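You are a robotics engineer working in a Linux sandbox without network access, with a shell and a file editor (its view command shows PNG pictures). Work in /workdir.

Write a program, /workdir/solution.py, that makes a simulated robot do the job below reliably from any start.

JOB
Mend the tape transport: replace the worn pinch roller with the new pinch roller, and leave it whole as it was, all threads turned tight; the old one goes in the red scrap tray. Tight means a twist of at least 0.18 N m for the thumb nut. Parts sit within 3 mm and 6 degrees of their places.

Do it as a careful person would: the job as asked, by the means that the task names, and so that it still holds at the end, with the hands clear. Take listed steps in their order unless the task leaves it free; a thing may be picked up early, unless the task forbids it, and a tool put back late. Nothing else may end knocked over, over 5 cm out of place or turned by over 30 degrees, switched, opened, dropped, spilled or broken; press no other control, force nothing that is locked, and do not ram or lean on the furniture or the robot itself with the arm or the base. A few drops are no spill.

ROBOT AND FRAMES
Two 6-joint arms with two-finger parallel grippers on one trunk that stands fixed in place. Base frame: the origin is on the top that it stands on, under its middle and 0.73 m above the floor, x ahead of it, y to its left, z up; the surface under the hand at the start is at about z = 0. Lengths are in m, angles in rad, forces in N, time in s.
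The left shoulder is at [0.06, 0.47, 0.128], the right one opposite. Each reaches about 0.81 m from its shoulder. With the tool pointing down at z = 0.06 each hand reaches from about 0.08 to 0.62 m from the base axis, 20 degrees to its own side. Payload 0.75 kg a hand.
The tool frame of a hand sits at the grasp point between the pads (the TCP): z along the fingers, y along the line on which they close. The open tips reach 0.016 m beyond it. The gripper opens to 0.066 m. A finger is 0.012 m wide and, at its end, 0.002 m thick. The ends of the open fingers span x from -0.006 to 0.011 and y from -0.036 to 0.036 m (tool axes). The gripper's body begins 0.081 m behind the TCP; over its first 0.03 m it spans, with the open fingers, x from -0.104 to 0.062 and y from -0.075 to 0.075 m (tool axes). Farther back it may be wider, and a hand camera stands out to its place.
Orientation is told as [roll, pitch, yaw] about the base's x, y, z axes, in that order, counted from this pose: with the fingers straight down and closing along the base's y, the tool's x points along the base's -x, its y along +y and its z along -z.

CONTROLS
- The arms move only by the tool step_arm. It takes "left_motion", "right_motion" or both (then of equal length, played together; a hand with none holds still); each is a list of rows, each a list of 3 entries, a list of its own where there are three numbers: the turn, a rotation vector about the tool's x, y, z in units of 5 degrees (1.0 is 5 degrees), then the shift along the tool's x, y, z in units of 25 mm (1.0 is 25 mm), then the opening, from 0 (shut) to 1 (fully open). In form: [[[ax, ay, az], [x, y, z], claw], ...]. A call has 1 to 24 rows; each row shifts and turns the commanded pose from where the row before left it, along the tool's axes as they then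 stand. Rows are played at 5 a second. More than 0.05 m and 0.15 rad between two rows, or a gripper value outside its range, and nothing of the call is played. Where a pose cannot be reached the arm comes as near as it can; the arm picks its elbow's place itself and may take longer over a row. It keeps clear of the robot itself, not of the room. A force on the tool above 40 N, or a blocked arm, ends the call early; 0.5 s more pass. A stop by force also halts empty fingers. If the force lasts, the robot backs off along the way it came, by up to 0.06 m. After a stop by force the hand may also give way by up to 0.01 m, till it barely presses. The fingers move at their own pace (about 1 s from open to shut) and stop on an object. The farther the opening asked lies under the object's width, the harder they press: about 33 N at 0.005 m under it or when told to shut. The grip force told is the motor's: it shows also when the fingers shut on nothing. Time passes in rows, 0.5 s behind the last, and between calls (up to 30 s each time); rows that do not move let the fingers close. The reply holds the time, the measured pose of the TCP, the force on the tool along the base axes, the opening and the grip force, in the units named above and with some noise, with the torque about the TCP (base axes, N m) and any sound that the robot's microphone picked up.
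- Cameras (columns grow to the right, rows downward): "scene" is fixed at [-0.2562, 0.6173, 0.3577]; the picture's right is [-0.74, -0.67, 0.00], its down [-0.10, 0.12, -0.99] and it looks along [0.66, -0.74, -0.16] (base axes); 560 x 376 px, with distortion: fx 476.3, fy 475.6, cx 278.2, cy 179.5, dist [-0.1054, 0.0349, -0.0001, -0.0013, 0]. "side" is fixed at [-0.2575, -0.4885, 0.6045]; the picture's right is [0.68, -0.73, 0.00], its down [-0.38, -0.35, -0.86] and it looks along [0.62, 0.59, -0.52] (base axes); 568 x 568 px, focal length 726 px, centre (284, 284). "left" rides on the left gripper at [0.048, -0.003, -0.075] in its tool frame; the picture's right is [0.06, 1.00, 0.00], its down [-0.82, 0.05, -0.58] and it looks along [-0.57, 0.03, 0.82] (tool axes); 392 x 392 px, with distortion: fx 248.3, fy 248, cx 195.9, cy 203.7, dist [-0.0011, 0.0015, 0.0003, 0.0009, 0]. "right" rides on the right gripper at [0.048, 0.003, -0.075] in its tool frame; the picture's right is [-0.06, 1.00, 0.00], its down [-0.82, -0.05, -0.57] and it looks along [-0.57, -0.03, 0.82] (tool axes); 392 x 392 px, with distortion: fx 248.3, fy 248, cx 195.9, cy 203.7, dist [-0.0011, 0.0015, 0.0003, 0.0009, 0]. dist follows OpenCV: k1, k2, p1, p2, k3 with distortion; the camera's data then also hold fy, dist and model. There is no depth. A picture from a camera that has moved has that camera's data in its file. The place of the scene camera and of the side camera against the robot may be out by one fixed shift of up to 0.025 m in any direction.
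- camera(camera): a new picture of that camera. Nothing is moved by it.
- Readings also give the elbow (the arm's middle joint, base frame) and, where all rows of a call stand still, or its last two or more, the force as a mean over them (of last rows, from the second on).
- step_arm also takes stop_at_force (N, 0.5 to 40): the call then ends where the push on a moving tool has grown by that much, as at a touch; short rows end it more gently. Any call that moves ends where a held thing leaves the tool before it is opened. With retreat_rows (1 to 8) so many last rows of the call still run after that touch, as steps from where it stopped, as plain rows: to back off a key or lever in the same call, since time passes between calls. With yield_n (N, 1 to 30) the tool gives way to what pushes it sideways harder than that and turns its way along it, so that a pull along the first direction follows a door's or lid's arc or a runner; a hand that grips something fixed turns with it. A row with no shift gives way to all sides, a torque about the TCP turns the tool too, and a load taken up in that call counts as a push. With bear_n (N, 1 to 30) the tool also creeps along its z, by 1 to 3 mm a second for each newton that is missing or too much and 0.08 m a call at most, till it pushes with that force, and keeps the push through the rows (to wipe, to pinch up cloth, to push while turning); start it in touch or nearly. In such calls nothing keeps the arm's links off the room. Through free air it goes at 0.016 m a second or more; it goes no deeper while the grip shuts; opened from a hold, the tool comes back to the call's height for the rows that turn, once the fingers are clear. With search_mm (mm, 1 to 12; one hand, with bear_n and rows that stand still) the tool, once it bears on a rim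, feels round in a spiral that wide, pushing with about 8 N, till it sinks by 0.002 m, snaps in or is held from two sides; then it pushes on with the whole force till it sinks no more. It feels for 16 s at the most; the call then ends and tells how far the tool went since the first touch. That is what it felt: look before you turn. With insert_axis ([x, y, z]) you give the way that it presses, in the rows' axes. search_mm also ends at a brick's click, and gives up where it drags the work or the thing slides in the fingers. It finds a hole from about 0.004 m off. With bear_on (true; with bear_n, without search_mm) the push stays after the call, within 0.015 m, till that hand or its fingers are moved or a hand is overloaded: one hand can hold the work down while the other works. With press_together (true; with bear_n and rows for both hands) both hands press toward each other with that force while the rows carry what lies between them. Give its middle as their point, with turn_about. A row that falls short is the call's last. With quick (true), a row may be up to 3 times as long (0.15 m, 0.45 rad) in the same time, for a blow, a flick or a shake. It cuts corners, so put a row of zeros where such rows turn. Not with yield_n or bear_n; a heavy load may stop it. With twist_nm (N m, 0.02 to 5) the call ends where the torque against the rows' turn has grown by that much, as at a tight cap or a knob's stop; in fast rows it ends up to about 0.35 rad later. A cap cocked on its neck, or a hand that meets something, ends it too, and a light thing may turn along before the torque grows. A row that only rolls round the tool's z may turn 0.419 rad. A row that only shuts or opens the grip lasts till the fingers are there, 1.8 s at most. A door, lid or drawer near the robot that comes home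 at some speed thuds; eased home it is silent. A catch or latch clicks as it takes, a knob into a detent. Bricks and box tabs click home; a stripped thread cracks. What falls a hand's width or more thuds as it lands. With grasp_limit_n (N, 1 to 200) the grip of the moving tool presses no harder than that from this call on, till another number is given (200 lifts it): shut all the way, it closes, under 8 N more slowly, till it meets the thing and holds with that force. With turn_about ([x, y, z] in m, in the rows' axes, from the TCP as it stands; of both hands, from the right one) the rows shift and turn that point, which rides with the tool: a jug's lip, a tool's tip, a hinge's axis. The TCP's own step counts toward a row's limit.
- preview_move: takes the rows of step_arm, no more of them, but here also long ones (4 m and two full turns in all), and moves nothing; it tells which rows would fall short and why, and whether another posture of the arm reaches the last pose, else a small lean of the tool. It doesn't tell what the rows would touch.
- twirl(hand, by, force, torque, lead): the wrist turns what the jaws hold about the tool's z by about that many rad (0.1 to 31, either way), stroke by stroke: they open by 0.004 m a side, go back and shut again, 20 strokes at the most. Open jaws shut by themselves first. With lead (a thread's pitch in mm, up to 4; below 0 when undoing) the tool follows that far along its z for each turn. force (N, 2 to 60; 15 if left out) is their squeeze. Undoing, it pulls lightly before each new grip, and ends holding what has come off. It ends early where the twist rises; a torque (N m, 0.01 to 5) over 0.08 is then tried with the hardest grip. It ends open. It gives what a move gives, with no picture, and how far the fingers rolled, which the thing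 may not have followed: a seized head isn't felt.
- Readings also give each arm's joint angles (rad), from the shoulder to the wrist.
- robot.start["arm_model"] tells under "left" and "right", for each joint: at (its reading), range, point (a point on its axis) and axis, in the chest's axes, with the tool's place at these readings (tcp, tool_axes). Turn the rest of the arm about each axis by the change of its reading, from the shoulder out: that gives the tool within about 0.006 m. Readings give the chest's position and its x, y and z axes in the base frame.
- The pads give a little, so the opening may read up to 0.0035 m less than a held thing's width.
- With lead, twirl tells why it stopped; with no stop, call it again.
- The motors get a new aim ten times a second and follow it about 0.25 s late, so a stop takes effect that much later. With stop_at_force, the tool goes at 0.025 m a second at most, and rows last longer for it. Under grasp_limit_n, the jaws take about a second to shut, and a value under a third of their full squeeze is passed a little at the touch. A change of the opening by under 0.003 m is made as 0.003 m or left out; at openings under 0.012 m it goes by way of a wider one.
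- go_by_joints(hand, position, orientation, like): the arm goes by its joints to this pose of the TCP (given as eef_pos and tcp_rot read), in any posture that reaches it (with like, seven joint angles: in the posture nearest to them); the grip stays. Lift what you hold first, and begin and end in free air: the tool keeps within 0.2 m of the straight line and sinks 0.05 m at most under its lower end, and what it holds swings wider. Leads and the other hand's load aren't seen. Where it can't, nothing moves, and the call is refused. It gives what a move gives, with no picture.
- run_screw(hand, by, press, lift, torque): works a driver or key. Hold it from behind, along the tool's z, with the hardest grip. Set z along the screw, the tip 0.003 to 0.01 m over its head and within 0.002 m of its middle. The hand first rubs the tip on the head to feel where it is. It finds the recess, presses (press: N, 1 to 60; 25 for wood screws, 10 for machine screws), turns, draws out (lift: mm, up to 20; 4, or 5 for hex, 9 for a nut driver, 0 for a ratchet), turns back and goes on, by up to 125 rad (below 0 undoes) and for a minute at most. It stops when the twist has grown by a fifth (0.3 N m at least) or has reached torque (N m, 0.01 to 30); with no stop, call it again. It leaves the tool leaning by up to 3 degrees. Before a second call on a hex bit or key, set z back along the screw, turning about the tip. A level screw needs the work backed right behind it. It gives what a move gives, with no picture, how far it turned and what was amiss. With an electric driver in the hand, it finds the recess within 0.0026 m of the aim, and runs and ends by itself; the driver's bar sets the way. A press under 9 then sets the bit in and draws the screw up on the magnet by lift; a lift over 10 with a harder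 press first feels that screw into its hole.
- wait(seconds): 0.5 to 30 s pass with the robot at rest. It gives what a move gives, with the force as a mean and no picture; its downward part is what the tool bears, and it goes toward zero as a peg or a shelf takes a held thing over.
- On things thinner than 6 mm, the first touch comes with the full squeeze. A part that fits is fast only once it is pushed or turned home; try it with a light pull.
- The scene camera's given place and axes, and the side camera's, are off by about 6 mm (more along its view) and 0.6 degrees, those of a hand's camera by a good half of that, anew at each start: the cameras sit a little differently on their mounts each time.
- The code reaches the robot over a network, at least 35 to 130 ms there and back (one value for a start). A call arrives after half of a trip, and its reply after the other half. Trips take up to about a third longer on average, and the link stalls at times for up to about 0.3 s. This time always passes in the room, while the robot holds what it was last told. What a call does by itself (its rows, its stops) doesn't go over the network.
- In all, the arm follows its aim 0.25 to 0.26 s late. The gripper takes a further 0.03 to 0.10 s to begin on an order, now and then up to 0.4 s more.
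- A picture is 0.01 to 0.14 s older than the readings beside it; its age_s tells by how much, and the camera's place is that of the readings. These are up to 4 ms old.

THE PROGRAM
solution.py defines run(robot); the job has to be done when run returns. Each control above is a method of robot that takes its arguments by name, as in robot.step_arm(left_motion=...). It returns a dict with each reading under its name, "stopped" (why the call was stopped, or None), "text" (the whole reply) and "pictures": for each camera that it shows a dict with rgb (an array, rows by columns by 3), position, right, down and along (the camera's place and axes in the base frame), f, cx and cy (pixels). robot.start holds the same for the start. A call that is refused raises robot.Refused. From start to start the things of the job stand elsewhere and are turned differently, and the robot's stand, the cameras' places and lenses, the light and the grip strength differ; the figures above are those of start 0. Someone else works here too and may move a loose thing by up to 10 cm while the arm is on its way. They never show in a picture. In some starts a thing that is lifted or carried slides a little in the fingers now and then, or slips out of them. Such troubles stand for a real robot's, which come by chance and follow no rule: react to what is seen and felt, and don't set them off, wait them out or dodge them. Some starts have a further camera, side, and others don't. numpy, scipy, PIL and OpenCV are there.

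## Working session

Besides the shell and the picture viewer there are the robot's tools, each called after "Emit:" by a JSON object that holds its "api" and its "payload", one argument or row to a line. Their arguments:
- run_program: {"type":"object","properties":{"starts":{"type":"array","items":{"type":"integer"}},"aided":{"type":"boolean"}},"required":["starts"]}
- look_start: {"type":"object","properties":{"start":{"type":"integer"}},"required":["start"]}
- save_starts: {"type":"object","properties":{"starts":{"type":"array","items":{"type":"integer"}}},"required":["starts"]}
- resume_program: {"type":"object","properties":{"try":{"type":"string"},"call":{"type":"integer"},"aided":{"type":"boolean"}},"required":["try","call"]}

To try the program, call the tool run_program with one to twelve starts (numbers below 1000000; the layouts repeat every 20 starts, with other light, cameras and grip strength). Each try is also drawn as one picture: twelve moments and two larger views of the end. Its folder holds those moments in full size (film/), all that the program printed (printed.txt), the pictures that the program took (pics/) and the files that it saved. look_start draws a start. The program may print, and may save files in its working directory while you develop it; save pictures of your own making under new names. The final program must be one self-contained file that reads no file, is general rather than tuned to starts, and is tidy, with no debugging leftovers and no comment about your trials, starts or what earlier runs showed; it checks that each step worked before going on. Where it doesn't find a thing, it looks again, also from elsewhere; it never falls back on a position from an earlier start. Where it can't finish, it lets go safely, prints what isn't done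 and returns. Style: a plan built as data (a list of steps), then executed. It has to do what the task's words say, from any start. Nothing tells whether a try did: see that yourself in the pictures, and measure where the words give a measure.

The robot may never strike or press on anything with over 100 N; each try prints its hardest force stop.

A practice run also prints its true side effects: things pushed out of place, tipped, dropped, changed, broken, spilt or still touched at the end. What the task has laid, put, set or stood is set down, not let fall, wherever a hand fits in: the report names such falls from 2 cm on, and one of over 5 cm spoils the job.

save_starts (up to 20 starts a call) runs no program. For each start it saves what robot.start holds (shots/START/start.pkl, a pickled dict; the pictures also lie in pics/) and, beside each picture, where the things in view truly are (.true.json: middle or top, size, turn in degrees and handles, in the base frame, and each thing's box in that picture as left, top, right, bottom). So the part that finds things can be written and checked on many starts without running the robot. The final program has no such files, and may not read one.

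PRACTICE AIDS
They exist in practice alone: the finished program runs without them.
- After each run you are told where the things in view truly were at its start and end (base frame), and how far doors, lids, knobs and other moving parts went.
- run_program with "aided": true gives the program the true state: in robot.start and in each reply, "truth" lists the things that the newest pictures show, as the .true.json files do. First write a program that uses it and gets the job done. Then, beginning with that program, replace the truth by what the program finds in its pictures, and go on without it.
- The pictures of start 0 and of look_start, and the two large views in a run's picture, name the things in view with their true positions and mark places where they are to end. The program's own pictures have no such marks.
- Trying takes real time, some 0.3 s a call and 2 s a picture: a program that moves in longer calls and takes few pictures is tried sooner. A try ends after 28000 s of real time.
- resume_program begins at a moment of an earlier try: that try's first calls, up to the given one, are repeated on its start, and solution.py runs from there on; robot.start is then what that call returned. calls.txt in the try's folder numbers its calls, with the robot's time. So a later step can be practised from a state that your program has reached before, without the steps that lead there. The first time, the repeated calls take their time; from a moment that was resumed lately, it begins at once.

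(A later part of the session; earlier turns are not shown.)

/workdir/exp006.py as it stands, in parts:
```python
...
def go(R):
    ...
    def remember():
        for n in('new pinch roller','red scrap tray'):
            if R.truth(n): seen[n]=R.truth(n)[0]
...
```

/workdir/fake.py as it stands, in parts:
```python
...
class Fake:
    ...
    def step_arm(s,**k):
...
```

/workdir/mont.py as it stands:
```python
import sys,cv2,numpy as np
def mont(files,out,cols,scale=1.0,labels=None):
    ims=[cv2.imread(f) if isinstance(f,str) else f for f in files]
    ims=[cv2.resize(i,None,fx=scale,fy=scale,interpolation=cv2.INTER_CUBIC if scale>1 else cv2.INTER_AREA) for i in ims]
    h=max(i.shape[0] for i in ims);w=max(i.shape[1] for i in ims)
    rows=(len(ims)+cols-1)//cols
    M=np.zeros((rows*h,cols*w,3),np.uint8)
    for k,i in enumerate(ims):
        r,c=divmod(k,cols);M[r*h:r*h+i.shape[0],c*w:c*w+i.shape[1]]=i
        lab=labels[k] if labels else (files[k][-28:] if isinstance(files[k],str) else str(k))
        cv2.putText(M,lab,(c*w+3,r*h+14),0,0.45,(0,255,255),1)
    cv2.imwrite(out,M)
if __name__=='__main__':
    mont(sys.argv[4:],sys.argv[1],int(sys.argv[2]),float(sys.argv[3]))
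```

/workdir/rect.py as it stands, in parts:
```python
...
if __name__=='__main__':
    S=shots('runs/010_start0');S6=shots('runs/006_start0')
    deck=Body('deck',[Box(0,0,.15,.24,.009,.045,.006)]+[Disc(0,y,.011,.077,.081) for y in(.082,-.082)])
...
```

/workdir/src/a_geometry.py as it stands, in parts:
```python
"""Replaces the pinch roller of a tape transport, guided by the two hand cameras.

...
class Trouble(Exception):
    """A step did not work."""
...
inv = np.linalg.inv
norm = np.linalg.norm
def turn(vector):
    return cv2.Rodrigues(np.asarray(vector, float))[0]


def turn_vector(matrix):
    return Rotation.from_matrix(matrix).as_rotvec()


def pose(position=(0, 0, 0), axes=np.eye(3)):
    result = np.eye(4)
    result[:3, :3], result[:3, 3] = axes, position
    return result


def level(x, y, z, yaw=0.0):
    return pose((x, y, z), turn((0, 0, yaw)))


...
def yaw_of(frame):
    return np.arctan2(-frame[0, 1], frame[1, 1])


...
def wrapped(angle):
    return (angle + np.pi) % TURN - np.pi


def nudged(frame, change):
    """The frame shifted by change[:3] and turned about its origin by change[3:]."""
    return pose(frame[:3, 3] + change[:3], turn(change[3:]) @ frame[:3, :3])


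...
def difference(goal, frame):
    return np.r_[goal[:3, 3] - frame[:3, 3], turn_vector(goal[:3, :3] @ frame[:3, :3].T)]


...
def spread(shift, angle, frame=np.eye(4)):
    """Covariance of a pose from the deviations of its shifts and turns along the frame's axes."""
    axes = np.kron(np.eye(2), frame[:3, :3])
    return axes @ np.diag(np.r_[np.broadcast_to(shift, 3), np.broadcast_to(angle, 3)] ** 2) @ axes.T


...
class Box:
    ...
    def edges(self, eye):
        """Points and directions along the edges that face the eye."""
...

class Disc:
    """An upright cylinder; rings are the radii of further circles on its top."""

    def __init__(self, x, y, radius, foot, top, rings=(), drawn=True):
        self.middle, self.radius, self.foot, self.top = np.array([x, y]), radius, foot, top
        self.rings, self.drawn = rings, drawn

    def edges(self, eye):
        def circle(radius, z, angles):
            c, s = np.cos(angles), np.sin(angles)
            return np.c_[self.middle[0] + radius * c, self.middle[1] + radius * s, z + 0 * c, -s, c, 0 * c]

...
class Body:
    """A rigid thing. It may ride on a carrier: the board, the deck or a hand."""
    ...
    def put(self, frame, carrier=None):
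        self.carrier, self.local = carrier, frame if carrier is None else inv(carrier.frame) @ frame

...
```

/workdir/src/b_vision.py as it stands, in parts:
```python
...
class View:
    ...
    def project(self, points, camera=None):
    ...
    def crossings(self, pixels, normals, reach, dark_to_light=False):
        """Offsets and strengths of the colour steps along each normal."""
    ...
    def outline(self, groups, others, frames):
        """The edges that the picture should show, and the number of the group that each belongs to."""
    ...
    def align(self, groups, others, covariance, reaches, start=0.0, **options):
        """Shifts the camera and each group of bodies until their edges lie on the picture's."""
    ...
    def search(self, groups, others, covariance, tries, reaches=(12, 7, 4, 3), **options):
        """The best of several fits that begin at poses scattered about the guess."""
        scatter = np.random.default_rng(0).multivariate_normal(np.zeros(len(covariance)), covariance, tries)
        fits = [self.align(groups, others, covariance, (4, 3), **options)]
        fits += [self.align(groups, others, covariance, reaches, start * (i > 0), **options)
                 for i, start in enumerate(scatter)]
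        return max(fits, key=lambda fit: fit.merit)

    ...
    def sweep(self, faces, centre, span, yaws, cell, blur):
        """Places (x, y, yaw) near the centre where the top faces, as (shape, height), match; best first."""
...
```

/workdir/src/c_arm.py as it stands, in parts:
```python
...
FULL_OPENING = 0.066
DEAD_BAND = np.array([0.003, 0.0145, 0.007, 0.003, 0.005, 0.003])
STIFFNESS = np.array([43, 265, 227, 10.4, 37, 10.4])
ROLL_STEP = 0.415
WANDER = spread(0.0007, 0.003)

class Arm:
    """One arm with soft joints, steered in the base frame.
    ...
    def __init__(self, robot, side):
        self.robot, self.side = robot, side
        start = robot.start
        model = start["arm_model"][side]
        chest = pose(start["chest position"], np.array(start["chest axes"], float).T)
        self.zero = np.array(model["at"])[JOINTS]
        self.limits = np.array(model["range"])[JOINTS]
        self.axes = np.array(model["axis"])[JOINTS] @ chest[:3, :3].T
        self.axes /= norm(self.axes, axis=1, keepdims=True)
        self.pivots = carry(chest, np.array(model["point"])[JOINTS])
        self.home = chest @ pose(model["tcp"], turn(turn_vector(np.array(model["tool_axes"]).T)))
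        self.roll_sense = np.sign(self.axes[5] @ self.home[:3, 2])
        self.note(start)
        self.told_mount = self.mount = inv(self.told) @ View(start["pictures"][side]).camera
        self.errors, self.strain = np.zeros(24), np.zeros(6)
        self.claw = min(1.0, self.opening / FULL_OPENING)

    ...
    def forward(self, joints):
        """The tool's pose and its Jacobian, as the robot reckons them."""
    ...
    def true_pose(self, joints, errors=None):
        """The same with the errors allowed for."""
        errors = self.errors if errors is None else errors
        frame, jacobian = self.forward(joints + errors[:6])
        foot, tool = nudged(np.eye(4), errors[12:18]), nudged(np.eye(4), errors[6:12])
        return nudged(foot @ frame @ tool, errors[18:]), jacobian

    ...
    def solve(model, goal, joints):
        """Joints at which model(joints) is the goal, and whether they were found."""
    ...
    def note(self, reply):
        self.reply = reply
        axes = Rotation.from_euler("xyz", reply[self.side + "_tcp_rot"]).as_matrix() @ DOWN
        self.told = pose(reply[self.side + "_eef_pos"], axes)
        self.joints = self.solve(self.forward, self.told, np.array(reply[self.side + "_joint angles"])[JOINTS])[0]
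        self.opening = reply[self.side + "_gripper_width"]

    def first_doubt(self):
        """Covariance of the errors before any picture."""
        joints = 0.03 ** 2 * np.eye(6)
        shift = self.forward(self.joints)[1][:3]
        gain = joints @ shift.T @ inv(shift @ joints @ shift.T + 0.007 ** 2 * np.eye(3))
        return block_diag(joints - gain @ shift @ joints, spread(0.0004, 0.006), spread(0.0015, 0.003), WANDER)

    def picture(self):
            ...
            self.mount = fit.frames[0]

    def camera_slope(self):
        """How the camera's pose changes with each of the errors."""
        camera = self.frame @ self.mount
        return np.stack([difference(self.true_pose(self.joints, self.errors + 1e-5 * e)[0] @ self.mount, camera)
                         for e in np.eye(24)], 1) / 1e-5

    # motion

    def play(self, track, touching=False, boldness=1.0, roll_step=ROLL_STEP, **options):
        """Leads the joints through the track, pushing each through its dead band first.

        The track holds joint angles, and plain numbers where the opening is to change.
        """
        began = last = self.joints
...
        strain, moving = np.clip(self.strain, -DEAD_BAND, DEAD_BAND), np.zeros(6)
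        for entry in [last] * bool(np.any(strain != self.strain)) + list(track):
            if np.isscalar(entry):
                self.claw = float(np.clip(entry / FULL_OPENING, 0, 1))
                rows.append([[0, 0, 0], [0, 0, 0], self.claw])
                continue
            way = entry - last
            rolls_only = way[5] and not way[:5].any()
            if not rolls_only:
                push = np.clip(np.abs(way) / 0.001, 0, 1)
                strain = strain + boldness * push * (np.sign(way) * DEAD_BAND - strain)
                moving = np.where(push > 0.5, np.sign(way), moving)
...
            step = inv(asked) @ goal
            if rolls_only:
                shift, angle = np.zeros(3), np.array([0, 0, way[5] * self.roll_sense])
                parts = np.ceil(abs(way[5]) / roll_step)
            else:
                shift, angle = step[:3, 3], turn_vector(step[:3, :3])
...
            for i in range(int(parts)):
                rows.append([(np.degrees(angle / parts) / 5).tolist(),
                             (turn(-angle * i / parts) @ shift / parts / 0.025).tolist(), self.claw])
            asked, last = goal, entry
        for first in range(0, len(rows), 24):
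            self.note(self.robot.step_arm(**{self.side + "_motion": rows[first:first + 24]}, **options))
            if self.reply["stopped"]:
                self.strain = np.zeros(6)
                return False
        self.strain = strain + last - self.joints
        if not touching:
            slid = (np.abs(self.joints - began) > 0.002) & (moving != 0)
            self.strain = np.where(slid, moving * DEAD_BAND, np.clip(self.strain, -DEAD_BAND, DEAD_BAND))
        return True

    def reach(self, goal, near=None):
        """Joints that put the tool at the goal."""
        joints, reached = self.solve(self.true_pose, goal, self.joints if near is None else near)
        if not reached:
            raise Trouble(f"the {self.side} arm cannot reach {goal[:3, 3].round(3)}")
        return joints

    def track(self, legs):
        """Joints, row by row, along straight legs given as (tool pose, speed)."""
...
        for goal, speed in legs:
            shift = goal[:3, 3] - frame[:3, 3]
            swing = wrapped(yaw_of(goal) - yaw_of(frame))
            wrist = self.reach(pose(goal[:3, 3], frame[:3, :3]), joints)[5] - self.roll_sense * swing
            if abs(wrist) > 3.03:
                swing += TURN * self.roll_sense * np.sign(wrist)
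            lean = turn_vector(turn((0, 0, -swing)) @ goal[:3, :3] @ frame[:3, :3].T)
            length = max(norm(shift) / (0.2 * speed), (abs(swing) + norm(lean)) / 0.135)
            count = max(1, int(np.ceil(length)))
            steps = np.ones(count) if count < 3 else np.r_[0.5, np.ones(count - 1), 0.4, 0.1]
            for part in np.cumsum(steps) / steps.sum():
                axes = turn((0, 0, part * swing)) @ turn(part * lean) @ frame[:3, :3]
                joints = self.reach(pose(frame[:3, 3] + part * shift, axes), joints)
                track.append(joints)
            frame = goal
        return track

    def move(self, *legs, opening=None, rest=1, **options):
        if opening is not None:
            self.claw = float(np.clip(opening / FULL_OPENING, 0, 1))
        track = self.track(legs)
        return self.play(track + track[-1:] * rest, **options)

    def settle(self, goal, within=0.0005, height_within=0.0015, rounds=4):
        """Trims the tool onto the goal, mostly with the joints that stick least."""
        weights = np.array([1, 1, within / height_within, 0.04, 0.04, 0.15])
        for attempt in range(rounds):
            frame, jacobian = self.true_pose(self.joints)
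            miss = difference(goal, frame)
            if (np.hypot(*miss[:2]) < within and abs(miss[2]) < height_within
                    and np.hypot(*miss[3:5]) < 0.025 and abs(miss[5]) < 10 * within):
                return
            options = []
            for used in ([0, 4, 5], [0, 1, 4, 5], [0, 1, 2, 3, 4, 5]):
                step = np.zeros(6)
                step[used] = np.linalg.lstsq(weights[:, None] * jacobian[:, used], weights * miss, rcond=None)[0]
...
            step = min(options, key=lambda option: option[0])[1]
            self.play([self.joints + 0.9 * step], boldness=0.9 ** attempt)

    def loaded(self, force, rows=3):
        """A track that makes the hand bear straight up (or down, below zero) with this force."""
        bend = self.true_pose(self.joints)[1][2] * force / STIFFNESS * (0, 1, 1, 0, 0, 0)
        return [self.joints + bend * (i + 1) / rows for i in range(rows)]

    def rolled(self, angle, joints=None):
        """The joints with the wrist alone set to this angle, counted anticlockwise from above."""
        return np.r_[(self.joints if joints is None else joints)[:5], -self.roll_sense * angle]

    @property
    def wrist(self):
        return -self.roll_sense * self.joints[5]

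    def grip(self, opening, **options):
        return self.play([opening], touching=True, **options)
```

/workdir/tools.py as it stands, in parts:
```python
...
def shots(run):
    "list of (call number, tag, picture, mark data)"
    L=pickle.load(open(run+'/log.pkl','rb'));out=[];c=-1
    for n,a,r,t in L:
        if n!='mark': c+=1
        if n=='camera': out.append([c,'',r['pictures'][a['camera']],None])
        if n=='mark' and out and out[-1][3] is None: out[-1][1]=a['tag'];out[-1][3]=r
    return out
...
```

```bash
cd /workdir && python3 - <<'E'
p='/workdir/src/c_arm.py';s=open(p).read()
i=s.index('    # motion')
s=s[:i]+'''    # motion

    def play(self, track, touching=False, boldness=1.0, roll_step=0.415, **options):
        """Leads the joints through the track, pushing each through its dead band first.

        The track holds joint angles, and plain numbers where the opening is to change.
        Returns whether it was played to its end.
        """
        began = last = self.joints
        asked, rows = self.forward(last + self.strain)[0], []
        strain, moving = np.clip(self.strain, -DEAD_BAND, DEAD_BAND), np.zeros(6)
        for entry in [last] * bool(norm(strain - self.strain) > 0.003) + list(track):
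            if np.isscalar(entry):
                self.claw = float(np.clip(entry / FULL_OPENING, 0, 1))
                rows.append([[0, 0, 0], [0, 0, 0], self.claw])
                continue
            way = entry - last
            if way[5] and not way[:5].any():
                goal = asked @ pose(axes=turn((0, 0, way[5] * self.roll_sense)))
                shift, angle = np.zeros(3), np.array([0, 0, way[5] * self.roll_sense])
                parts = np.ceil(abs(way[5]) / roll_step)
            else:
                push = np.clip(np.abs(way) / 0.001, 0, 1)
                strain = strain + boldness * push * (np.sign(way) * DEAD_BAND - strain)
                moving = np.where(push > 0.5, np.sign(way), moving)
                goal = self.forward(entry + strain)[0]
                step = inv(asked) @ goal
                shift, angle = step[:3, 3], turn_vector(step[:3, :3])
                parts = max(1, np.ceil(norm(shift) / 0.049), np.ceil(norm(angle) / 0.148))
            for i in range(int(parts)):
                rows.append([(np.degrees(angle / parts) / 5).tolist(),
                             (turn(-angle * i / parts) @ shift / parts / 0.025).tolist(), self.claw])
            asked, last = goal, entry
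        for first in range(0, len(rows), 24):
            self.note(self.robot.step_arm(**{self.side + "_motion": rows[first:first + 24]}, **options))
            if self.reply["stopped"]:
                self.strain = np.zeros(6)
                return False
        self.strain = self.solve(self.forward, asked, last)[0] - self.joints
        if not touching:
            slid = (np.abs(self.joints - began) > 0.002) & (moving != 0)
            self.strain = np.where(slid, moving * DEAD_BAND, np.clip(self.strain, -DEAD_BAND, DEAD_BAND))
        return True

    def reach(self, goal, near=None):
        """Joints that put the tool at the goal."""
        joints, reached = self.solve(self.true_pose, goal, self.joints if near is None else near)
        if not reached:
            raise Trouble(f"the {self.side} arm cannot reach {goal[:3, 3].round(3)}")
        return joints

    def span(self, point):
        """Level distance of a point from the arm's upright axis."""
        return norm((point - self.pivots[0])[:2])

    def wrist_for(self, goal):
        """The wrist's angle at the goal, counted anticlockwise from above."""
        bearing, bearing_now = (np.arctan2(*(frame[:2, 3] - self.pivots[0, :2])[::-1]) for frame in (goal, self.frame))
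        return wrapped(self.wrist + yaw_of(goal) - yaw_of(self.frame) - bearing + bearing_now)

    def track(self, legs):
        """Joints, row by row, along straight legs given as (tool pose, speed)."""
        frame, joints, track = self.frame, self.joints, []
        for goal, speed in legs:
            shift, swing = goal[:3, 3] - frame[:3, 3], wrapped(yaw_of(goal) - yaw_of(frame))
            wrist = self.reach(pose(goal[:3, 3], frame[:3, :3]), joints)[5] - self.roll_sense * swing
            swing += self.roll_sense * (wrist - wrapped(wrist))
            lean = turn_vector(turn((0, 0, -swing)) @ goal[:3, :3] @ frame[:3, :3].T)
            count = max(1, int(np.ceil(max(norm(shift) / (0.2 * speed), (abs(swing) + norm(lean)) / 0.135))))
            steps = np.ones(count) if count < 3 else np.r_[0.5, np.ones(count - 1), 0.4, 0.1]
            for part in np.cumsum(steps) / steps.sum():
                axes = turn((0, 0, part * swing)) @ turn(part * lean) @ frame[:3, :3]
                joints = self.reach(pose(frame[:3, 3] + part * shift, axes), joints)
                joints[5] = np.clip(joints[5], -WRIST_LIMIT, WRIST_LIMIT)
                track.append(joints)
            frame = goal
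        return track

    def move(self, *legs, opening=None, **options):
        if opening is not None:
            self.claw = float(np.clip(opening / FULL_OPENING, 0, 1))
        track = self.track(legs)
        return self.play(track + track[-1:], **options)

    def settle(self, goal, within, height_within=0.0015, point=(0, 0, 0), lever=0.03):
        """Trims a point of the tool onto its goal, mostly with the joints that stick least.

        The lever is how far from that point a turn about the upright matters.
        """
        weights = np.array([1, 1, within / height_within, 0.04, 0.04, 1.5 * lever])
        for attempt in range(5):
            frame, jacobian = self.true_pose(self.joints)
            miss = difference(goal @ pose(point), frame @ pose(point))
            if (norm(miss[:2]) < within and abs(miss[2]) < height_within and norm(miss[3:5]) < 0.025
                    and abs(miss[5]) * lever < within):
                return
            jacobian[:3] += np.cross(jacobian[3:].T, frame[:3, :3] @ point).T
            options = []
            for used in ([0, 4, 5], [0, 1, 4, 5], [0, 1, 2, 3, 4, 5]):
                step = np.zeros(6)
                step[used] = np.linalg.lstsq(weights[:, None] * jacobian[:, used], weights * miss, rcond=None)[0]
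                options.append((norm(weights * (miss - jacobian @ step)) + 0.6 * within * len(used), step))
            step = min(options, key=lambda option: option[0])[1]
            if not self.play([self.joints + 0.9 * step], boldness=0.9 ** attempt):
                return

    def bend(self, force):
        """By how much to lead the joints so that the hand bears up (or down, below zero) with this force."""
        return self.true_pose(self.joints)[1][2] * force / STIFFNESS * (0, 1, 1, 0, 0, 0)

    def rolled(self, angle, joints=None):
        """The joints with the wrist alone set to this angle."""
        return np.r_[(self.joints if joints is None else joints)[:5], -self.roll_sense * angle]

    @property
    def wrist(self):
        return -self.roll_sense * self.joints[5]

    def grip(self, opening):
        return self.play([opening], touching=True)


'''
s=s.replace('ROLL_STEP = 0.415\n','WRIST_LIMIT = 3.0\n')
open(p,'w').write(s)
E
cat > src/d_world.py <<'E'
# ---------------------------------------------------------------- the things

BOARD_TOP, DECK_TOP, STUD_TOP, POST_TOP, TRAY_FLOOR = 0.009, 0.045, 0.122, 0.073, 0.004
STUDS = {"left": (0.0, 0.082), "right": (0.0, -0.082)}
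POST = (-0.014, -0.028)


class Part(Body):
    """A part that slides onto upright pins of the deck.

    `seat` is its place there, `entry` the height at which it meets the pins, `width` what the grip
    reads on it, and `tips` how high above its underside the fingertips take it.
    """

    def __init__(self, name, shapes, seat, entry, width, tips):
        super().__init__(name, shapes)
        self.seat, self.entry, self.width, self.tips = level(*seat), entry, width, tips
        self.round = isinstance(shapes[0], Disc)
        self.holes = np.array([(0, 0, 0)] if self.round else [(*stud, 0) for stud in STUDS.values()])
        self.untouched = True
        self.undone = 0.0


def make_deck():
    shapes = [Box(0, 0, 0.149, 0.239, BOARD_TOP, DECK_TOP, 0.006),
              Box(0.015, 0.030, 0.016, 0.058, DECK_TOP, 0.060, drawn=False),
              Disc(0.009, POST[1], 0.003, DECK_TOP, 0.072, drawn=False),
              Disc(*POST, 0.003, DECK_TOP, POST_TOP, drawn=False)]
    for side in (-1, 1):
        shapes += [Disc(0.053, side * 0.085, 0.018, DECK_TOP, 0.049),
                   Disc(0.053, side * 0.085, 0.004, 0.049, 0.063, drawn=False),
                   Disc(0.065, side * 0.110, 0.003, DECK_TOP, 0.046),
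                   Disc(-0.065, side * 0.110, 0.003, DECK_TOP, 0.046)]
    for stud in STUDS.values():
        shapes += [Disc(*stud, 0.0105, DECK_TOP, 0.049),
                   Disc(*stud, 0.007, 0.049, 0.077, drawn=False),
                   Disc(*stud, 0.0105, 0.077, 0.081),
                   Disc(*stud, 0.003, 0.081, STUD_TOP, drawn=False)]
    return Body("tape transport", shapes)


def make_tray():
    walls = [Box(side * 0.041, 0, 0.003, 0.085, 0, 0.022, drawn=False) for side in (-1, 1)]
    walls += [Box(0, side * 0.041, 0.085, 0.003, 0, 0.022, drawn=False) for side in (-1, 1)]
    return Body("scrap tray", [Rim(0, 0, 0.085, 0.085, 0, 0.022, 0.004)] + walls)


def make_parts():
    def holes(top):
        return [Disc(*stud, 0.004, top - 0.001, top) for stud in STUDS.values()]

    parts = [
        Part("cover", [Box(0, 0, 0.056, 0.208, 0, 0.012)] + holes(0.012), (0, 0, 0.099), STUD_TOP, 0.055, 0.003),
        Part("shield", [Box(0, 0, 0.052, 0.2, 0, 0.004), Box(0, 0, 0.008, 0.08, 0.004, 0.015)] + holes(0.004),
             (0, 0, 0.081), STUD_TOP, 0.0074, 0.0065),
        Part("cap", [Disc(0, 0, 0.012, 0, 0.011)], (*POST, 0.065), POST_TOP, 0.023, 0.0025)]
    for age in ("worn", "new"):
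        parts.append(Part(f"{age} roller", [Disc(0, 0, 0.017, 0, 0.016, (0.008,))], (*POST, 0.048), POST_TOP,
                          0.0328, 0.003))
    for side, stud in STUDS.items():
        parts += [Part(f"{side} nut", [Disc(0, 0, 0.0137, 0.003, 0.014, (0.0035,))], (*stud, 0.111), STUD_TOP,
                       0.0269, 0.003),
                  Part(f"{side} spacer", [Disc(0, 0, 0.009, 0, 0.014, (0.004,))], (*stud, 0.085), STUD_TOP,
                       0.0168, 0.003)]
    return {part.name: part for part in parts}


class World:
    """What is believed about the arms and the things, kept up to date from the pictures.

    `doubt` is the covariance of the left arm's errors, the right arm's, and the poses of board and deck.
    """

    BLOCKS = {"left": slice(0, 24), "right": slice(24, 48)}
    FIXED, DECK = slice(48, 60), slice(54, 60)

    def __init__(self, arms):
        self.arms, self.last_seen = arms, {}
        self.board = Body("board", [Box(0, 0, 0.32, 0.66, 0, BOARD_TOP, 0.012)])
        self.deck, self.tray, self.parts = make_deck(), make_tray(), make_parts()
        for part in self.parts.values():
            if part.name != "new roller":
                part.carrier, part.local = self.deck, part.seat
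        self.doubt = block_diag(*[arm.first_doubt() for arm in arms.values()], np.zeros((12, 12)))

    def bodies(self):
        things = [self.tray, *self.parts.values()]
        return [self.board, self.deck] + [thing for thing in things if thing.carrier is not None]

    def held_by(self, arm):
        return next((part for part in self.parts.values() if part.carrier is arm), None)

    def loosen(self, block, doubt):
        self.doubt[block, block] += doubt

    def shake_deck(self, shift):
        """Allows for the deck having slid about this far on the board."""
        self.loosen(self.DECK, spread((shift, shift, 0), (0, 0, 8 * shift)))

    # the camera against board and deck

    def forget_remainder(self, arm):
        """The arm's local error fades as it moves away from where it last looked."""
        gone = norm(difference(arm.frame, self.last_seen.get(arm.side, arm.frame)) * np.repeat([1, 0.1], 3))
        keep, block = 0.9 * np.exp(-gone / 0.1), slice(self.BLOCKS[arm.side].stop - 6, self.BLOCKS[arm.side].stop)
        fade = np.ones(60)
        fade[block] = keep
        arm.errors[18:] *= keep
        self.doubt *= np.outer(fade, fade)
        self.loosen(block, (1 - keep ** 2) * WANDER)
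        self.last_seen[arm.side] = arm.frame

    def slope(self, arm):
        slope = np.zeros((18, 60))
        slope[:6, self.BLOCKS[arm.side]], slope[6:, self.FIXED] = arm.camera_slope(), np.eye(12)
        return slope

    def fit_scene(self, view, arm, tries, reaches=(12, 7, 4, 3)):
        """Fits camera, board and deck together."""
        whole = [self.deck] + [part for part in self.parts.values() if part.carrier is self.deck and part.untouched]
        others = [body for body in self.bodies()[1:] if body not in whole]
        slope = self.slope(arm)
        return view.search([[self.board], whole], others, slope @ self.doubt @ slope.T, tries, reaches)

    @staticmethod
    def convincing(fit):
        on_deck = fit.hits[fit.owners == 2]
        return fit.hits.sum() >= 20 and fit.support > 0.6 and (len(on_deck) < 30 or on_deck.mean() > 0.6)

    def learn(self, view, arm, fit):
        slope = self.slope(arm)
        before = slope @ self.doubt @ slope.T
        gain = self.doubt @ slope.T @ inv(before)
        self.doubt = self.doubt - gain @ (before - fit.covariance) @ gain.T
        self.doubt = (self.doubt + self.doubt.T) / 2
        for _ in range(3):
            now = arm.frame @ arm.mount, self.board.frame, self.deck.frame
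            change = gain @ np.concatenate([difference(*pair) for pair in zip(fit.frames, now)])
            for side, block in self.BLOCKS.items():
                self.arms[side].errors += change[block]
            for body, shift in zip((self.board, self.deck), change[self.FIXED].reshape(2, 6)):
                body.put(nudged(body.frame, shift))
        view.camera = arm.frame @ arm.mount

    def look(self, arm):
        """Takes a picture and learns from it. The view's `sure` tells whether it was understood."""
        self.forget_remainder(arm)
        self.shake_deck(0.0002)
        view = arm.picture()
        fit = self.fit_scene(view, arm, 1 if arm.acquainted else 20)
        if not self.convincing(fit) and len(fit.hits) >= 30:
            doubt = self.doubt.copy()
            self.shake_deck(0.006)
            self.loosen(slice(self.BLOCKS[arm.side].stop - 6, self.BLOCKS[arm.side].stop), 9 * WANDER)
            fit = self.fit_scene(view, arm, 20, (20, 12, 7, 4, 3))
            if not self.convincing(fit):
                self.doubt = doubt
        view.sure = self.convincing(fit)
        if view.sure:
            self.learn(view, arm, fit)
            arm.acquainted = True
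        return view

    def find_transport(self, view, arm):
        """Searches a whole picture for the transport on its board. Returns whether it is there."""
        cover = self.parts["cover"]
        faces = [(self.board.shapes[0], BOARD_TOP), (self.deck.shapes[0], DECK_TOP),
                 (cover.shapes[0], cover.seat[2, 3] + cover.height)]
        together = np.kron(np.ones((2, 2)), spread((0.015, 0.015, 0.001), (0.002, 0.002, 0.06)))
        self.doubt[self.FIXED, self.FIXED] = together + block_diag(STILL, spread((0.001, 0.001, 1e-4), (1e-3, 1e-3, 0.005)))
        fits = []
        for x, y, yaw in view.sweep(faces, (0.35, 0), 0.5, np.radians(np.arange(-60, 61, 5)), 0.004, 1.5)[:6]:
            for body in (self.board, self.deck):
                body.put(level(x, y, 0, yaw))
            fits.append((self.fit_scene(view, arm, 4, (20, 12, 7, 4, 3)), self.deck.frame))
        fit, frame = max(fits, key=lambda pair: pair[0].merit, default=(None, None))
        if fit is None or fit.support < 0.7 or fit.hits[fit.owners == 2].sum() < 100:
            return False
        for body in (self.board, self.deck):
            body.put(frame)
        self.learn(view, arm, fit)
        return True


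E
python3 - <<'E'
p='/workdir/src/a_geometry.py';s=open(p).read()
s=s.replace('''class Disc:
''','''class Rim(Box):
    """The outside of an open box: it is seen, but things can be in it."""

    def distance(self, points):
        return np.ones(len(points))

    def hides(self, eye, points):
        return np.zeros(len(points), bool)


class Disc:
''')
open(p,'w').write(s)
p='/workdir/src/c_arm.py';s=open(p).read()
s=s.replace("        self.errors, self.strain = np.zeros(24), np.zeros(6)\n","        self.errors, self.strain, self.acquainted = np.zeros(24), np.zeros(6), False\n")
open(p,'w').write(s)
E
cat > build.sh <<'E'
cat /workdir/src/[a-z]_*.py > /workdir/job.py
E
sh build.sh
cat > t_find.py <<'E'
import sys,pickle,time,json,glob
from job import *
from mont import mont
np.set_printoptions(precision=3,suppress=True,linewidth=200)
def draw(view,fits,k=1):
    im=view.rgb[...,::-1].copy();im=cv2.resize(im,None,fx=k,fy=k,interpolation=cv2.INTER_CUBIC)
    for f in fits:
        for u,g in zip(f.pixels,f.hits): cv2.circle(im,tuple(np.round((u+.5)*k-.5).astype(int).tolist()),1,(0,255,0) if g else (0,0,255),-1)
    return cv2.rotate(im,cv2.ROTATE_180)
class R:
    def __init__(s,n): s.start=pickle.load(open('shots/%d/start.pkl'%n,'rb'))
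    def camera(s,camera): return s.start
if __name__=='__main__':
  ims=[]
  for n in range(20):
    for h in('left','right'):
        r=R(n);A={k:Arm(r,k) for k in('left','right')};W=World(A);t=time.time();v=A[h].picture();ok=W.find_transport(v,A[h])
        f=W.fit_scene(v,A[h],1);print(n,h,ok,W.deck.frame[:3,3],round(yaw_of(W.deck.frame),3),round(f.support,2),f.hits[f.owners==2].sum(),'mount',A[h].mount is not A[h].told_mount,round(time.time()-t,1))
        if n<6: ims.append(draw(v,[f]))
  mont(ims,'v/a.png',4)
E
python3 t_find.py
```

```text
0 left True [0.335 0.095 0.   ] -0.036 0.93 512 mount True 2.3
0 right True [0.338 0.085 0.   ] 0.01 0.94 395 mount True 2.6
1 left True [0.338 0.092 0.   ] 0.014 0.94 536 mount True 2.8
1 right True [ 0.32   0.092 -0.   ] 0.068 0.89 367 mount True 2.4
2 left True [ 0.332  0.037 -0.   ] -0.025 0.96 575 mount True 2.2
2 right True [0.331 0.039 0.   ] 0.039 0.83 423 mount True 2.4
3 left True [0.319 0.091 0.   ] -0.092 0.91 351 mount True 2.2
3 right True [0.336 0.089 0.   ] -0.008 0.88 366 mount True 2.5
4 left True [0.336 0.094 0.   ] -0.037 0.89 489 mount True 2.3
4 right True [ 0.33   0.088 -0.   ] -0.001 0.89 282 mount True 2.3
5 left True [ 0.333  0.191 -0.   ] 0.004 0.84 529 mount True 2.6
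5 right False [ 0.742 -0.376  0.   ] -0.087 0.07 54 mount True 2.4
6 left True [ 0.332  0.088 -0.   ] 0.028 0.92 471 mount True 2.2
6 right True [ 0.333  0.088 -0.   ] 0.01 0.93 365 mount True 2.4
7 left True [ 0.333  0.089 -0.   ] -0.016 0.91 564 mount True 2.4
7 right True [0.34  0.094 0.   ] 0.007 0.91 446 mount True 2.2
8 left True [0.34  0.141 0.   ] 0.038 0.9 532 mount True 2.3
8 right True [0.327 0.139 0.   ] 0.076 0.9 390 mount True 2.3
9 left True [0.341 0.093 0.   ] 0.025 0.82 485 mount True 2.3
9 right True [0.334 0.085 0.   ] -0.012 0.94 350 mount True 2.2
10 left True [ 0.331  0.089 -0.   ] -0.038 0.83 481 mount True 2.3
10 right True [0.343 0.083 0.   ] -0.026 0.86 376 mount True 2.3
11 left True [ 0.336  0.192 -0.   ] 0.013 0.95 609 mount True 2.2
11 right False [ 0.246 -0.428  0.   ] -1.047 0.3 102 mount True 2.1
12 left True [ 0.329  0.088 -0.   ] -0.014 0.84 489 mount True 2.1
12 right True [ 0.336  0.086 -0.   ] -0.017 0.93 369 mount True 2.2
13 left True [ 0.334  0.092 -0.   ] 0.017 0.83 381 mount True 2.1
13 right True [ 0.346  0.079 -0.   ] -0.072 0.85 339 mount True 2.4
14 left True [ 0.333  0.09  -0.   ] 0.021 0.85 468 mount True 2.4
14 right True [0.342 0.087 0.   ] -0.027 0.93 302 mount True 2.2
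15 left True [ 0.329  0.087 -0.   ] -0.056 0.97 505 mount True 2.2
15 right True [0.346 0.088 0.   ] -0.056 0.89 404 mount True 2.3
16 left True [ 0.327  0.086 -0.   ] -0.004 0.88 366 mount True 2.2
16 right True [ 0.318  0.093 -0.   ] 0.068 0.9 360 mount True 2.2
17 left True [0.321 0.082 0.   ] -0.142 0.88 557 mount True 2.2
17 right True [0.327 0.089 0.   ] 0.018 0.87 361 mount True 2.1
18 left True [ 0.331  0.041 -0.   ] 0.017 0.84 381 mount True 2.2
18 right True [ 0.319  0.046 -0.   ] 0.076 0.93 447 mount True 2.4
19 left True [0.337 0.096 0.   ] -0.062 0.89 555 mount True 2.1
19 right True [ 0.331  0.086 -0.   ] -0.016 0.92 350 mount True 2.2
```

```bash
cd /workdir; ls src; wc -l src/*.py job.py
cat > t_replay.py <<'E'
"""replays the pictures of run 006 through the new World; collects edge residuals"""
import sys,pickle,time
from job import *
from t_find import draw,mont
NAMES={'nutL':'left nut','nutR':'right nut','spacerL':'left spacer','spacerR':'right spacer','cover':'cover','shield':'shield','cap':'cap','worn':'worn roller'}
class R:
    def camera(s,camera): return s.next
def replay(run,visit):
    L=pickle.load(open(run+'/log.pkl','rb'));r=R();r.start=L[0][2];r.next=r.start
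    A={k:Arm(r,k) for k in('left','right')};W=World(A)
    assert W.find_transport(A['left'].picture(),A['left']);A['right'].picture();c=0
    for i,(n,a,rep,t) in enumerate(L[1:],1):
        if n!='mark': c+=1
        if n=='step_arm':
            for arm in A.values(): arm.note(rep)
        if n=='camera':
            m=next(l for l in L[i:] if l[0]=='mark');tag,d=m[1]['tag'],m[2];arm=A[a['camera']];r.next=rep
            T={}
            for t in rep['truth']: T.setdefault(t['name'],[]).append(t)
            for k,name in NAMES.items():
                p=W.parts[name]
                if tag.startswith(k) and tag.split()[1] in('stroke','back','gripped'): p.untouched=False
                if k in d['held']: p.carrier,p.local=arm,inv(d['tool'])@d['parts'][k]
                elif k in d['moved'] and d['parts'][k][2,3]<.02: p.carrier,p.local=W.board,d['parts'][k]
            if 'stroke' in tag or 'lifted' in tag: W.shake_deck(.002)
            visit(c,tag,W,arm,W.look(arm),T)
if __name__=='__main__':
    for s in sys.argv[1:]:
        def visit(c,tag,W,arm,v,T):
            f=W.fit_scene(v,arm,0);rel=inv(W.board.frame)@W.deck.frame
            tr=T.get('tape transport')
            if 'stroke' not in tag: print(c,tag,v.sure,round(f.support,2),(f.owners==1).sum(),(f.owners==2).sum(),'board',W.board.frame[:3,3]*1e3,round(yaw_of(W.board.frame),3),'deck',rel[:3,3]*1e3,round(np.degrees(yaw_of(rel)),1),tr and (tr[0]['centre'][:2],tr[0]['yaw']))
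        np.set_printoptions(precision=1);replay('runs/006_start'+s,visit)
E
time python3 t_replay.py 0 | cut -c1-170
```

```text
a_geometry.py
b_vision.py
c_arm.py
d_world.py
  199 src/a_geometry.py
  196 src/b_vision.py
  231 src/c_arm.py
  184 src/d_world.py
  810 job.py
 1620 total
2 first True 0.85 40 83 board [339.1  89.4   0.2] -0.004 deck [ 0.5  0.2 -0. ] 0.1 ([0.335, 0.09], -90.0)
4 first True 0.95 31 312 board [340.7  87.    0.1] -0.007 deck [ 0.4  0.2 -0. ] -0.0 ([0.335, 0.09], -90.0)
6 second True 0.96 76 545 board [340.5  87.3   0.1] -0.006 deck [0.4 0.2 0. ] -0.0 ([0.335, 0.09], -90.0)
8 nutL hover True 0.95 26 457 board [340.6  87.1   0. ] -0.006 deck [0.4 0.2 0. ] -0.0 ([0.335, 0.09], -90.0)
11 nutL around True 0.91 16 465 board [340.5  87.1   0. ] -0.006 deck [0.5 0.2 0. ] -0.0 ([0.335, 0.09], -90.0)
19 nutL back True 0.94 13 142 board [340.3  87.2  -0. ] -0.005 deck [0.4 0.  0. ] 0.1 ([0.335, 0.09], -90.0)
26 nutL back True 0.92 13 165 board [340.3  87.3  -0. ] -0.005 deck [-0.9  0.8  0. ] 0.9 ([0.334, 0.091], -89.0)
40 nutL back True 0.89 13 189 board [340.2  87.3  -0. ] -0.005 deck [-3.   2.2  0. ] 2.1 ([0.331, 0.092], -88.0)
47 nutL back True 0.93 13 159 board [340.3  87.3  -0. ] -0.005 deck [-3.2  2.4  0. ] 2.1 ([0.331, 0.092], -88.0)
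56 nutL lifted True 0.97 18 158 board [340.2  87.3  -0. ] -0.005 deck [-3.   2.1  0. ] 1.8 ([0.332, 0.092], -88.0)
59 nutL low True 0.97 33 0 board [341.   87.8  -0.1] -0.009 deck [-3.   2.1  0. ] 1.8 ([0.332, 0.092], -88.0)
63 nutL parked True 0.98 58 0 board [340.9  87.9  -0.1] -0.008 deck [-2.9  2.2  0. ] 1.8 ([0.332, 0.092], -88.0)
65 nutR hover True 0.9 26 199 board [340.3  88.6  -0.1] -0.006 deck [-3.   2.3  0. ] 1.9 ([0.332, 0.092], -88.0)
68 nutR around True 0.91 17 156 board [340.2  88.8  -0.1] -0.005 deck [-3.  2.  0.] 1.9 ([0.332, 0.092], -88.0)
76 nutR back True 0.91 17 178 board [340.1  88.8  -0.1] -0.005 deck [-3.2  1.9  0. ] 1.9 ([0.332, 0.092], -88.0)
84 nutR back True 0.95 16 170 board [340.1  89.   -0.1] -0.005 deck [-3.2  1.8  0. ] 1.8 ([0.332, 0.092], -88.0)
105 nutR lifted True 0.97 27 268 board [339.9  89.1  -0.1] -0.004 deck [-3.   1.3  0. ] 1.8 ([0.332, 0.092], -88.0)
107 nutR low False 0.79 24 0 board [339.9  89.1  -0.1] -0.004 deck [-3.   1.3  0. ] 1.8 ([0.332, 0.092], -88.0)
111 nutR parked True 1.0 58 0 board [340.1  89.   -0.2] -0.005 deck [-3.   1.3  0. ] 1.8 ([0.332, 0.092], -88.0)
113 cover hover True 0.93 41 196 board [340.2  88.9  -0.2] -0.005 deck [-3.   1.8  0. ] 1.8 ([0.332, 0.092], -88.0)
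119 cover around True 0.97 38 166 board [340.2  88.9  -0.1] -0.005 deck [-3.1  1.8  0. ] 1.9 ([0.332, 0.092], -88.0)
123 cover gripped True 0.92 30 67 board [340.2  88.9  -0.1] -0.005 deck [-3.1  1.8  0. ] 1.9 ([0.332, 0.092], -88.0)
125 cover lifted True 0.95 28 59 board [340.2  88.9  -0.1] -0.005 deck [-3.2  1.9  0. ] 1.8 ([0.332, 0.092], -88.0)
127 cover low True 1.0 23 0 board [340.3  88.9  -0.1] -0.006 deck [-3.2  1.9  0. ] 1.8 ([0.332, 0.092], -88.0)
131 cover parked True 1.0 29 0 board [340.3  88.8  -0.1] -0.006 deck [-3.2  1.9  0. ] 1.8 ([0.332, 0.092], -88.0)
133 spacerL high True 0.93 8 274 board [340.3  88.8  -0.1] -0.006 deck [-3.2  2.1  0. ] 1.8 ([0.332, 0.092], -88.0)
135 spacerL hover True 0.92 8 185 board [340.4  88.8  -0.2] -0.006 deck [-3.1  2.1  0. ] 1.9 ([0.332, 0.092], -88.0)
138 spacerL around True 0.88 8 157 board [340.4  88.8  -0.2] -0.006 deck [-2.9  2.1  0. ] 1.9 ([0.332, 0.092], -88.0)
144 spacerL gripped True 0.84 4 82 board [340.4  88.8  -0.2] -0.006 deck [-2.8  2.   0. ] 1.9 ([0.332, 0.092], -88.0)
146 spacerL lifted True 0.88 5 140 board [340.4  88.8  -0.2] -0.006 deck [-2.9  1.4  0. ] 1.6 ([0.332, 0.092], -88.0)
148 spacerL low True 1.0 26 0 board [340.5  88.8  -0.2] -0.006 deck [-2.9  1.3  0. ] 1.6 ([0.332, 0.092], -88.0)
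152 spacerL parked True 1.0 47 0 board [340.6  88.7  -0.2] -0.006 deck [-2.9  1.3  0. ] 1.6 ([0.332, 0.092], -88.0)
154 spacerR high True 0.91 8 290 board [340.6  88.8  -0.3] -0.006 deck [-3.   1.5  0. ] 1.8 ([0.332, 0.092], -88.0)
156 spacerR hover True 0.87 8 220 board [340.6  88.7  -0.2] -0.006 deck [-3.   1.7  0. ] 1.8 ([0.332, 0.092], -88.0)
159 spacerR around True 0.89 8 191 board [340.7  88.7  -0.2] -0.006 deck [-2.9  1.6  0. ] 1.7 ([0.332, 0.092], -88.0)
165 spacerR gripped True 0.86 5 128 board [340.7  88.7  -0.2] -0.007 deck [-2.9  1.6  0. ] 1.8 ([0.332, 0.092], -88.0)
167 spacerR lifted True 0.88 5 190 board [340.7  88.7  -0.2] -0.007 deck [-3.   1.4  0. ] 2.0 ([0.332, 0.092], -88.0)
169 spacerR low True 0.74 25 56 board [340.8  88.6  -0.2] -0.007 deck [-3.   1.6  0. ] 1.9 ([0.332, 0.092], -88.0)
173 spacerR parked True 0.9 46 158 board [340.8  88.6  -0.2] -0.007 deck [-2.9  1.5  0. ] 1.9 ([0.332, 0.092], -88.0)
175 shield front True 0.93 23 343 board [340.7  88.6  -0.2] -0.007 deck [-3.2  1.5  0. ] 1.9 ([0.332, 0.092], -88.0)
177 shield hover True 0.88 23 178 board [340.7  88.6  -0.2] -0.007 deck [-3.2  1.5  0. ] 1.8 ([0.332, 0.092], -88.0)
182 shield around True 0.87 20 161 board [340.7  88.6  -0.2] -0.007 deck [-3.2  1.5  0. ] 1.8 ([0.332, 0.092], -88.0)
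188 shield gripped True 1.0 2 24 board [340.7  88.6  -0.2] -0.007 deck [-3.2  1.5  0. ] 1.8 ([0.332, 0.092], -88.0)
190 shield lifted True 1.0 12 32 board [340.7  88.6  -0.2] -0.007 deck [-3.2  1.5  0. ] 1.9 ([0.332, 0.092], -88.0)
192 shield low False 1.0 2 7 board [340.7  88.6  -0.2] -0.007 deck [-3.2  1.5  0. ] 1.9 ([0.332, 0.092], -88.0)
196 shield parked True 0.95 5 17 board [340.7  88.6  -0.2] -0.007 deck [-3.2  1.7  0. ] 2.1 ([0.332, 0.092], -88.0)
198 bare True 0.89 22 383 board [340.7  88.6  -0.2] -0.007 deck [-3.5  1.8  0. ] 1.9 ([0.332, 0.092], -88.0)
200 bare True 0.86 57 473 board [340.7  88.6  -0.2] -0.007 deck [-3.3  2.1  0. ] 1.8 ([0.332, 0.092], -88.0)
202 cap hover True 0.87 10 187 board [340.7  88.6  -0.2] -0.007 deck [-3.3  2.   0. ] 1.8 ([0.332, 0.092], -88.0)
204 cap around True 0.87 10 138 board [340.7  88.6  -0.2] -0.007 deck [-3.3  2.   0. ] 1.8 ([0.332, 0.092], -88.0)
210 cap gripped True 0.91 6 69 board [340.7  88.6  -0.2] -0.007 deck [-3.3  2.1  0. ] 1.7 ([0.332, 0.092], -88.0)
212 cap lifted True 0.76 0 176 board [340.7  88.6  -0.2] -0.007 deck [-6.4  3.2  0. ] 0.2 ([0.329, 0.094], -90.0)
real	0m10.303s
user	0m9.189s
sys	0m0.545s
```

```bash
cd /workdir; cat > t_calib.py <<'E'
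import copy
from t_replay import *
np.set_printoptions(precision=2)
P=dict(dx=.149,dy=.239,dtop=.045,dfoot=.009,hubx=.053,huby=.085,hubr=.018,hubtop=.049,scx=.065,scy=.110,scr=.003,g0r=.0105,g0top=.049,g1r=.0105,g1foot=.077,studr=.003,
 cx=.056,cy=.208,ctop=.012,cfoot=0.,chole=.004,sx=.052,sy=.2,stop=.004,ribx=.008,riby=.08,ribtop=.015,shole=.004,capr=.012,captop=.011,postx=-.014,posty=-.028,rr=.017,rtop=.016,
 nr=.0137,nfoot=.003,ntop=.014,nhole=.0035,pr=.009,ptop=.014,phole=.004,bx=.32,by=.66)
def apply(W,p):
    g=type('G',(),p)
    W.board.shapes=[Box(0,0,g.bx,g.by,0,.009,.0121)]
    sh=[Box(0,0,g.dx,g.dy,g.dfoot,g.dtop,.0061),Box(0.015,0.030,0.016,0.058,DECK_TOP,0.060,drawn=False),Disc(0.009,POST[1],0.003,DECK_TOP,0.072,drawn=False)]
    for s in(-1,1):
        sh+=[Disc(g.hubx,s*g.huby,g.hubr,.045,g.hubtop),Disc(g.hubx,s*g.huby,.004,.049,.063,drawn=False),Disc(g.scx,s*g.scy,g.scr,.045,.046),Disc(-g.scx,s*g.scy,g.scr,.045,.046),
             Disc(0,s*.082,g.g0r,.045,g.g0top),Disc(0,s*.082,.007,.049,.077,drawn=False),Disc(0,s*.082,g.g1r,g.g1foot,.081),Disc(0,s*.082,g.studr,.081,.122)]
    W.deck.shapes=sh;Q=W.parts
    holes=lambda r,t:[Disc(0,y,r,t-.001,t) for y in(.082,-.082)]
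    Q['cover'].shapes=[Box(0,0,g.cx,g.cy,g.cfoot,g.ctop,.0051)]+holes(g.chole,g.ctop)
    Q['shield'].shapes=[Box(0,0,g.sx,g.sy,0,g.stop,.0051),Box(0,0,g.ribx,g.riby,g.stop,g.ribtop,.0051)]+holes(g.shole,g.stop)
    ox,oy=g.postx-POST[0],g.posty-POST[1]
    Q['cap'].shapes=[Disc(ox,oy,g.capr,0,g.captop)];Q['worn roller'].shapes=[Disc(ox,oy,g.rr,0,g.rtop)]
    for s in('left','right'):
        Q[s+' nut'].shapes=[Disc(0,0,g.nr,g.nfoot,g.ntop,(g.nhole,))];Q[s+' spacer'].shapes=[Disc(0,0,g.pr,0,g.ptop,(g.phole,))]
import os
if os.path.exists('/tmp/views.pkl'): V=pickle.load(open('/tmp/views.pkl','rb'))
else:
    V=[]
    def visit(c,tag,W,arm,v,T):
        if v.sure and 'stroke' not in tag and 'low' not in tag and 'tight' not in tag:
            rob=arm.robot
            for a in W.arms.values(): a.robot=None
            V.append(copy.deepcopy((tag,W,v)))
            for a in W.arms.values(): a.robot=rob
    for s in '028': replay('runs/006_start'+s,visit)
    pickle.dump(V,open('/tmp/views.pkl','wb'))
print(len(V));K=list(P);P0=dict(P)
for it,sc in enumerate((1.5,1.2,1.,.8,.8)):
    H=np.eye(len(K))/.001**2;b=H@np.array([P0[k]-P[k] for k in K]);rs=[]
    for tag,W,v in V:
        apply(W,P);whole=[W.deck]+[p for p in W.parts.values() if p.carrier is W.deck and p.untouched];oth=[x for x in W.bodies()[1:] if x not in whole];G=[[W.board],whole]
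        C=block_diag(spread(.002,.01),spread((.002,.002,1e-5),(1e-5,1e-5,.01)),STILL)
        f=v.align(G,oth,C,(3,3));F=f.frames
        def alledges():
            return [b_.edges(F[0][:3,3],F[o]@inv(g[0].frame)@b_.frame) for o,g in enumerate(G,1) for b_ in g]
        E0=np.vstack(alledges());E,own=v.outline(G,oth,F)
        if len(E)<40: continue
        idx=np.array([np.argmin(np.abs(E0-e).sum(1)) for e in E]);px=v.project(E[:,:3],F[0]);al=v.project(E[:,:3]+1e-5*E[:,3:],F[0])-px;n=al[:,::-1]*(1,-1)/norm(al,axis=1,keepdims=True)
        off,st=v.crossings(px,n,4);w=st*np.exp(-.5*(off/sc)**2);t=w.sum(1);r=(w*off).sum(1)/(t+1e-9);w=t/(t+.15)
        pull=np.stack([((v.project(E[:,:3]+1e-5*e,F[0])-px)*n).sum(1)/1e-5 for e in np.eye(3)],1)
        J=np.hstack([np.c_[pull,np.cross(E[:,:3]-fr[:3,3],pull)]*((own==i)[:,None] if i else -1) for i,fr in enumerate(F)]);D=np.zeros((len(E),len(K)))
        for j,k in enumerate(K):
            apply(W,{**P,k:P[k]+1e-7});E1=np.vstack(alledges())
            if E1.shape==E0.shape: D[:,j]=((E1-E0)[idx,:3]*pull).sum(1)/1e-7
        A=inv(J.T@(w[:,None]*J)+inv(C));B=D.T@(w[:,None]*J)
        H+=D.T@(w[:,None]*D)-B@A@B.T;b+=D.T@(w*r)-B@A@(J.T@(w*r));rs.append(np.sqrt((w*r*r).sum()/w.sum()))
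    d=np.linalg.solve(H,b)
    for k,x in zip(K,d): P[k]+=x
    print(it,np.mean(rs))
sd=np.sqrt(np.diag(inv(H)));print(', '.join('%s %.2f(%.2f)±%.2f'%(k,P[k]*1e3,P0[k]*1e3,s*1e3) for k,s in zip(K,sd)))
E
time python3 t_calib.py
```

```text
82
0 0.6157973399580483
1 0.5322034912685256
2 0.5086356041662236
3 0.47502267154876016
4 0.4686747310031804
dx 149.33(149.00)±0.10, dy 238.93(239.00)±0.09, dtop 44.60(45.00)±0.07, dfoot 11.45(9.00)±0.31, hubx 52.66(53.00)±0.04, huby 84.90(85.00)±0.03, hubr 18.15(18.00)±0.02, hubtop 50.47(49.00)±0.07, scx 65.00(65.00)±0.05, scy 110.01(110.00)±0.05, scr 3.21(3.00)±0.02, g0r 10.74(10.50)±0.05, g0top 51.91(49.00)±0.15, g1r 10.92(10.50)±0.07, g1foot 75.83(77.00)±0.45, studr 2.95(3.00)±0.02, cx 55.74(56.00)±0.05, cy 207.51(208.00)±0.08, ctop 12.49(12.00)±0.07, cfoot -1.29(0.00)±0.16, chole 3.63(4.00)±0.11, sx 51.35(52.00)±0.06, sy 199.77(200.00)±0.10, stop 4.31(4.00)±0.09, ribx 6.93(8.00)±0.07, riby 78.63(80.00)±0.34, ribtop 14.65(15.00)±0.16, shole 4.02(4.00)±0.10, capr 11.97(12.00)±0.05, captop 9.88(11.00)±0.19, postx -13.92(-14.00)±0.06, posty -27.79(-28.00)±0.07, rr 16.95(17.00)±0.04, rtop 16.44(16.00)±0.15, nr 13.64(13.70)±0.02, nfoot 4.43(3.00)±0.10, ntop 14.47(14.00)±0.07, nhole 3.12(3.50)±0.03, pr 9.08(9.00)±0.03, ptop 14.23(14.00)±0.14, phole 3.62(4.00)±0.07, bx 319.93(320.00)±0.18, by 660.24(660.00)±0.61
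real	1m39.533s
user	1m40.525s
sys	0m0.886s
```

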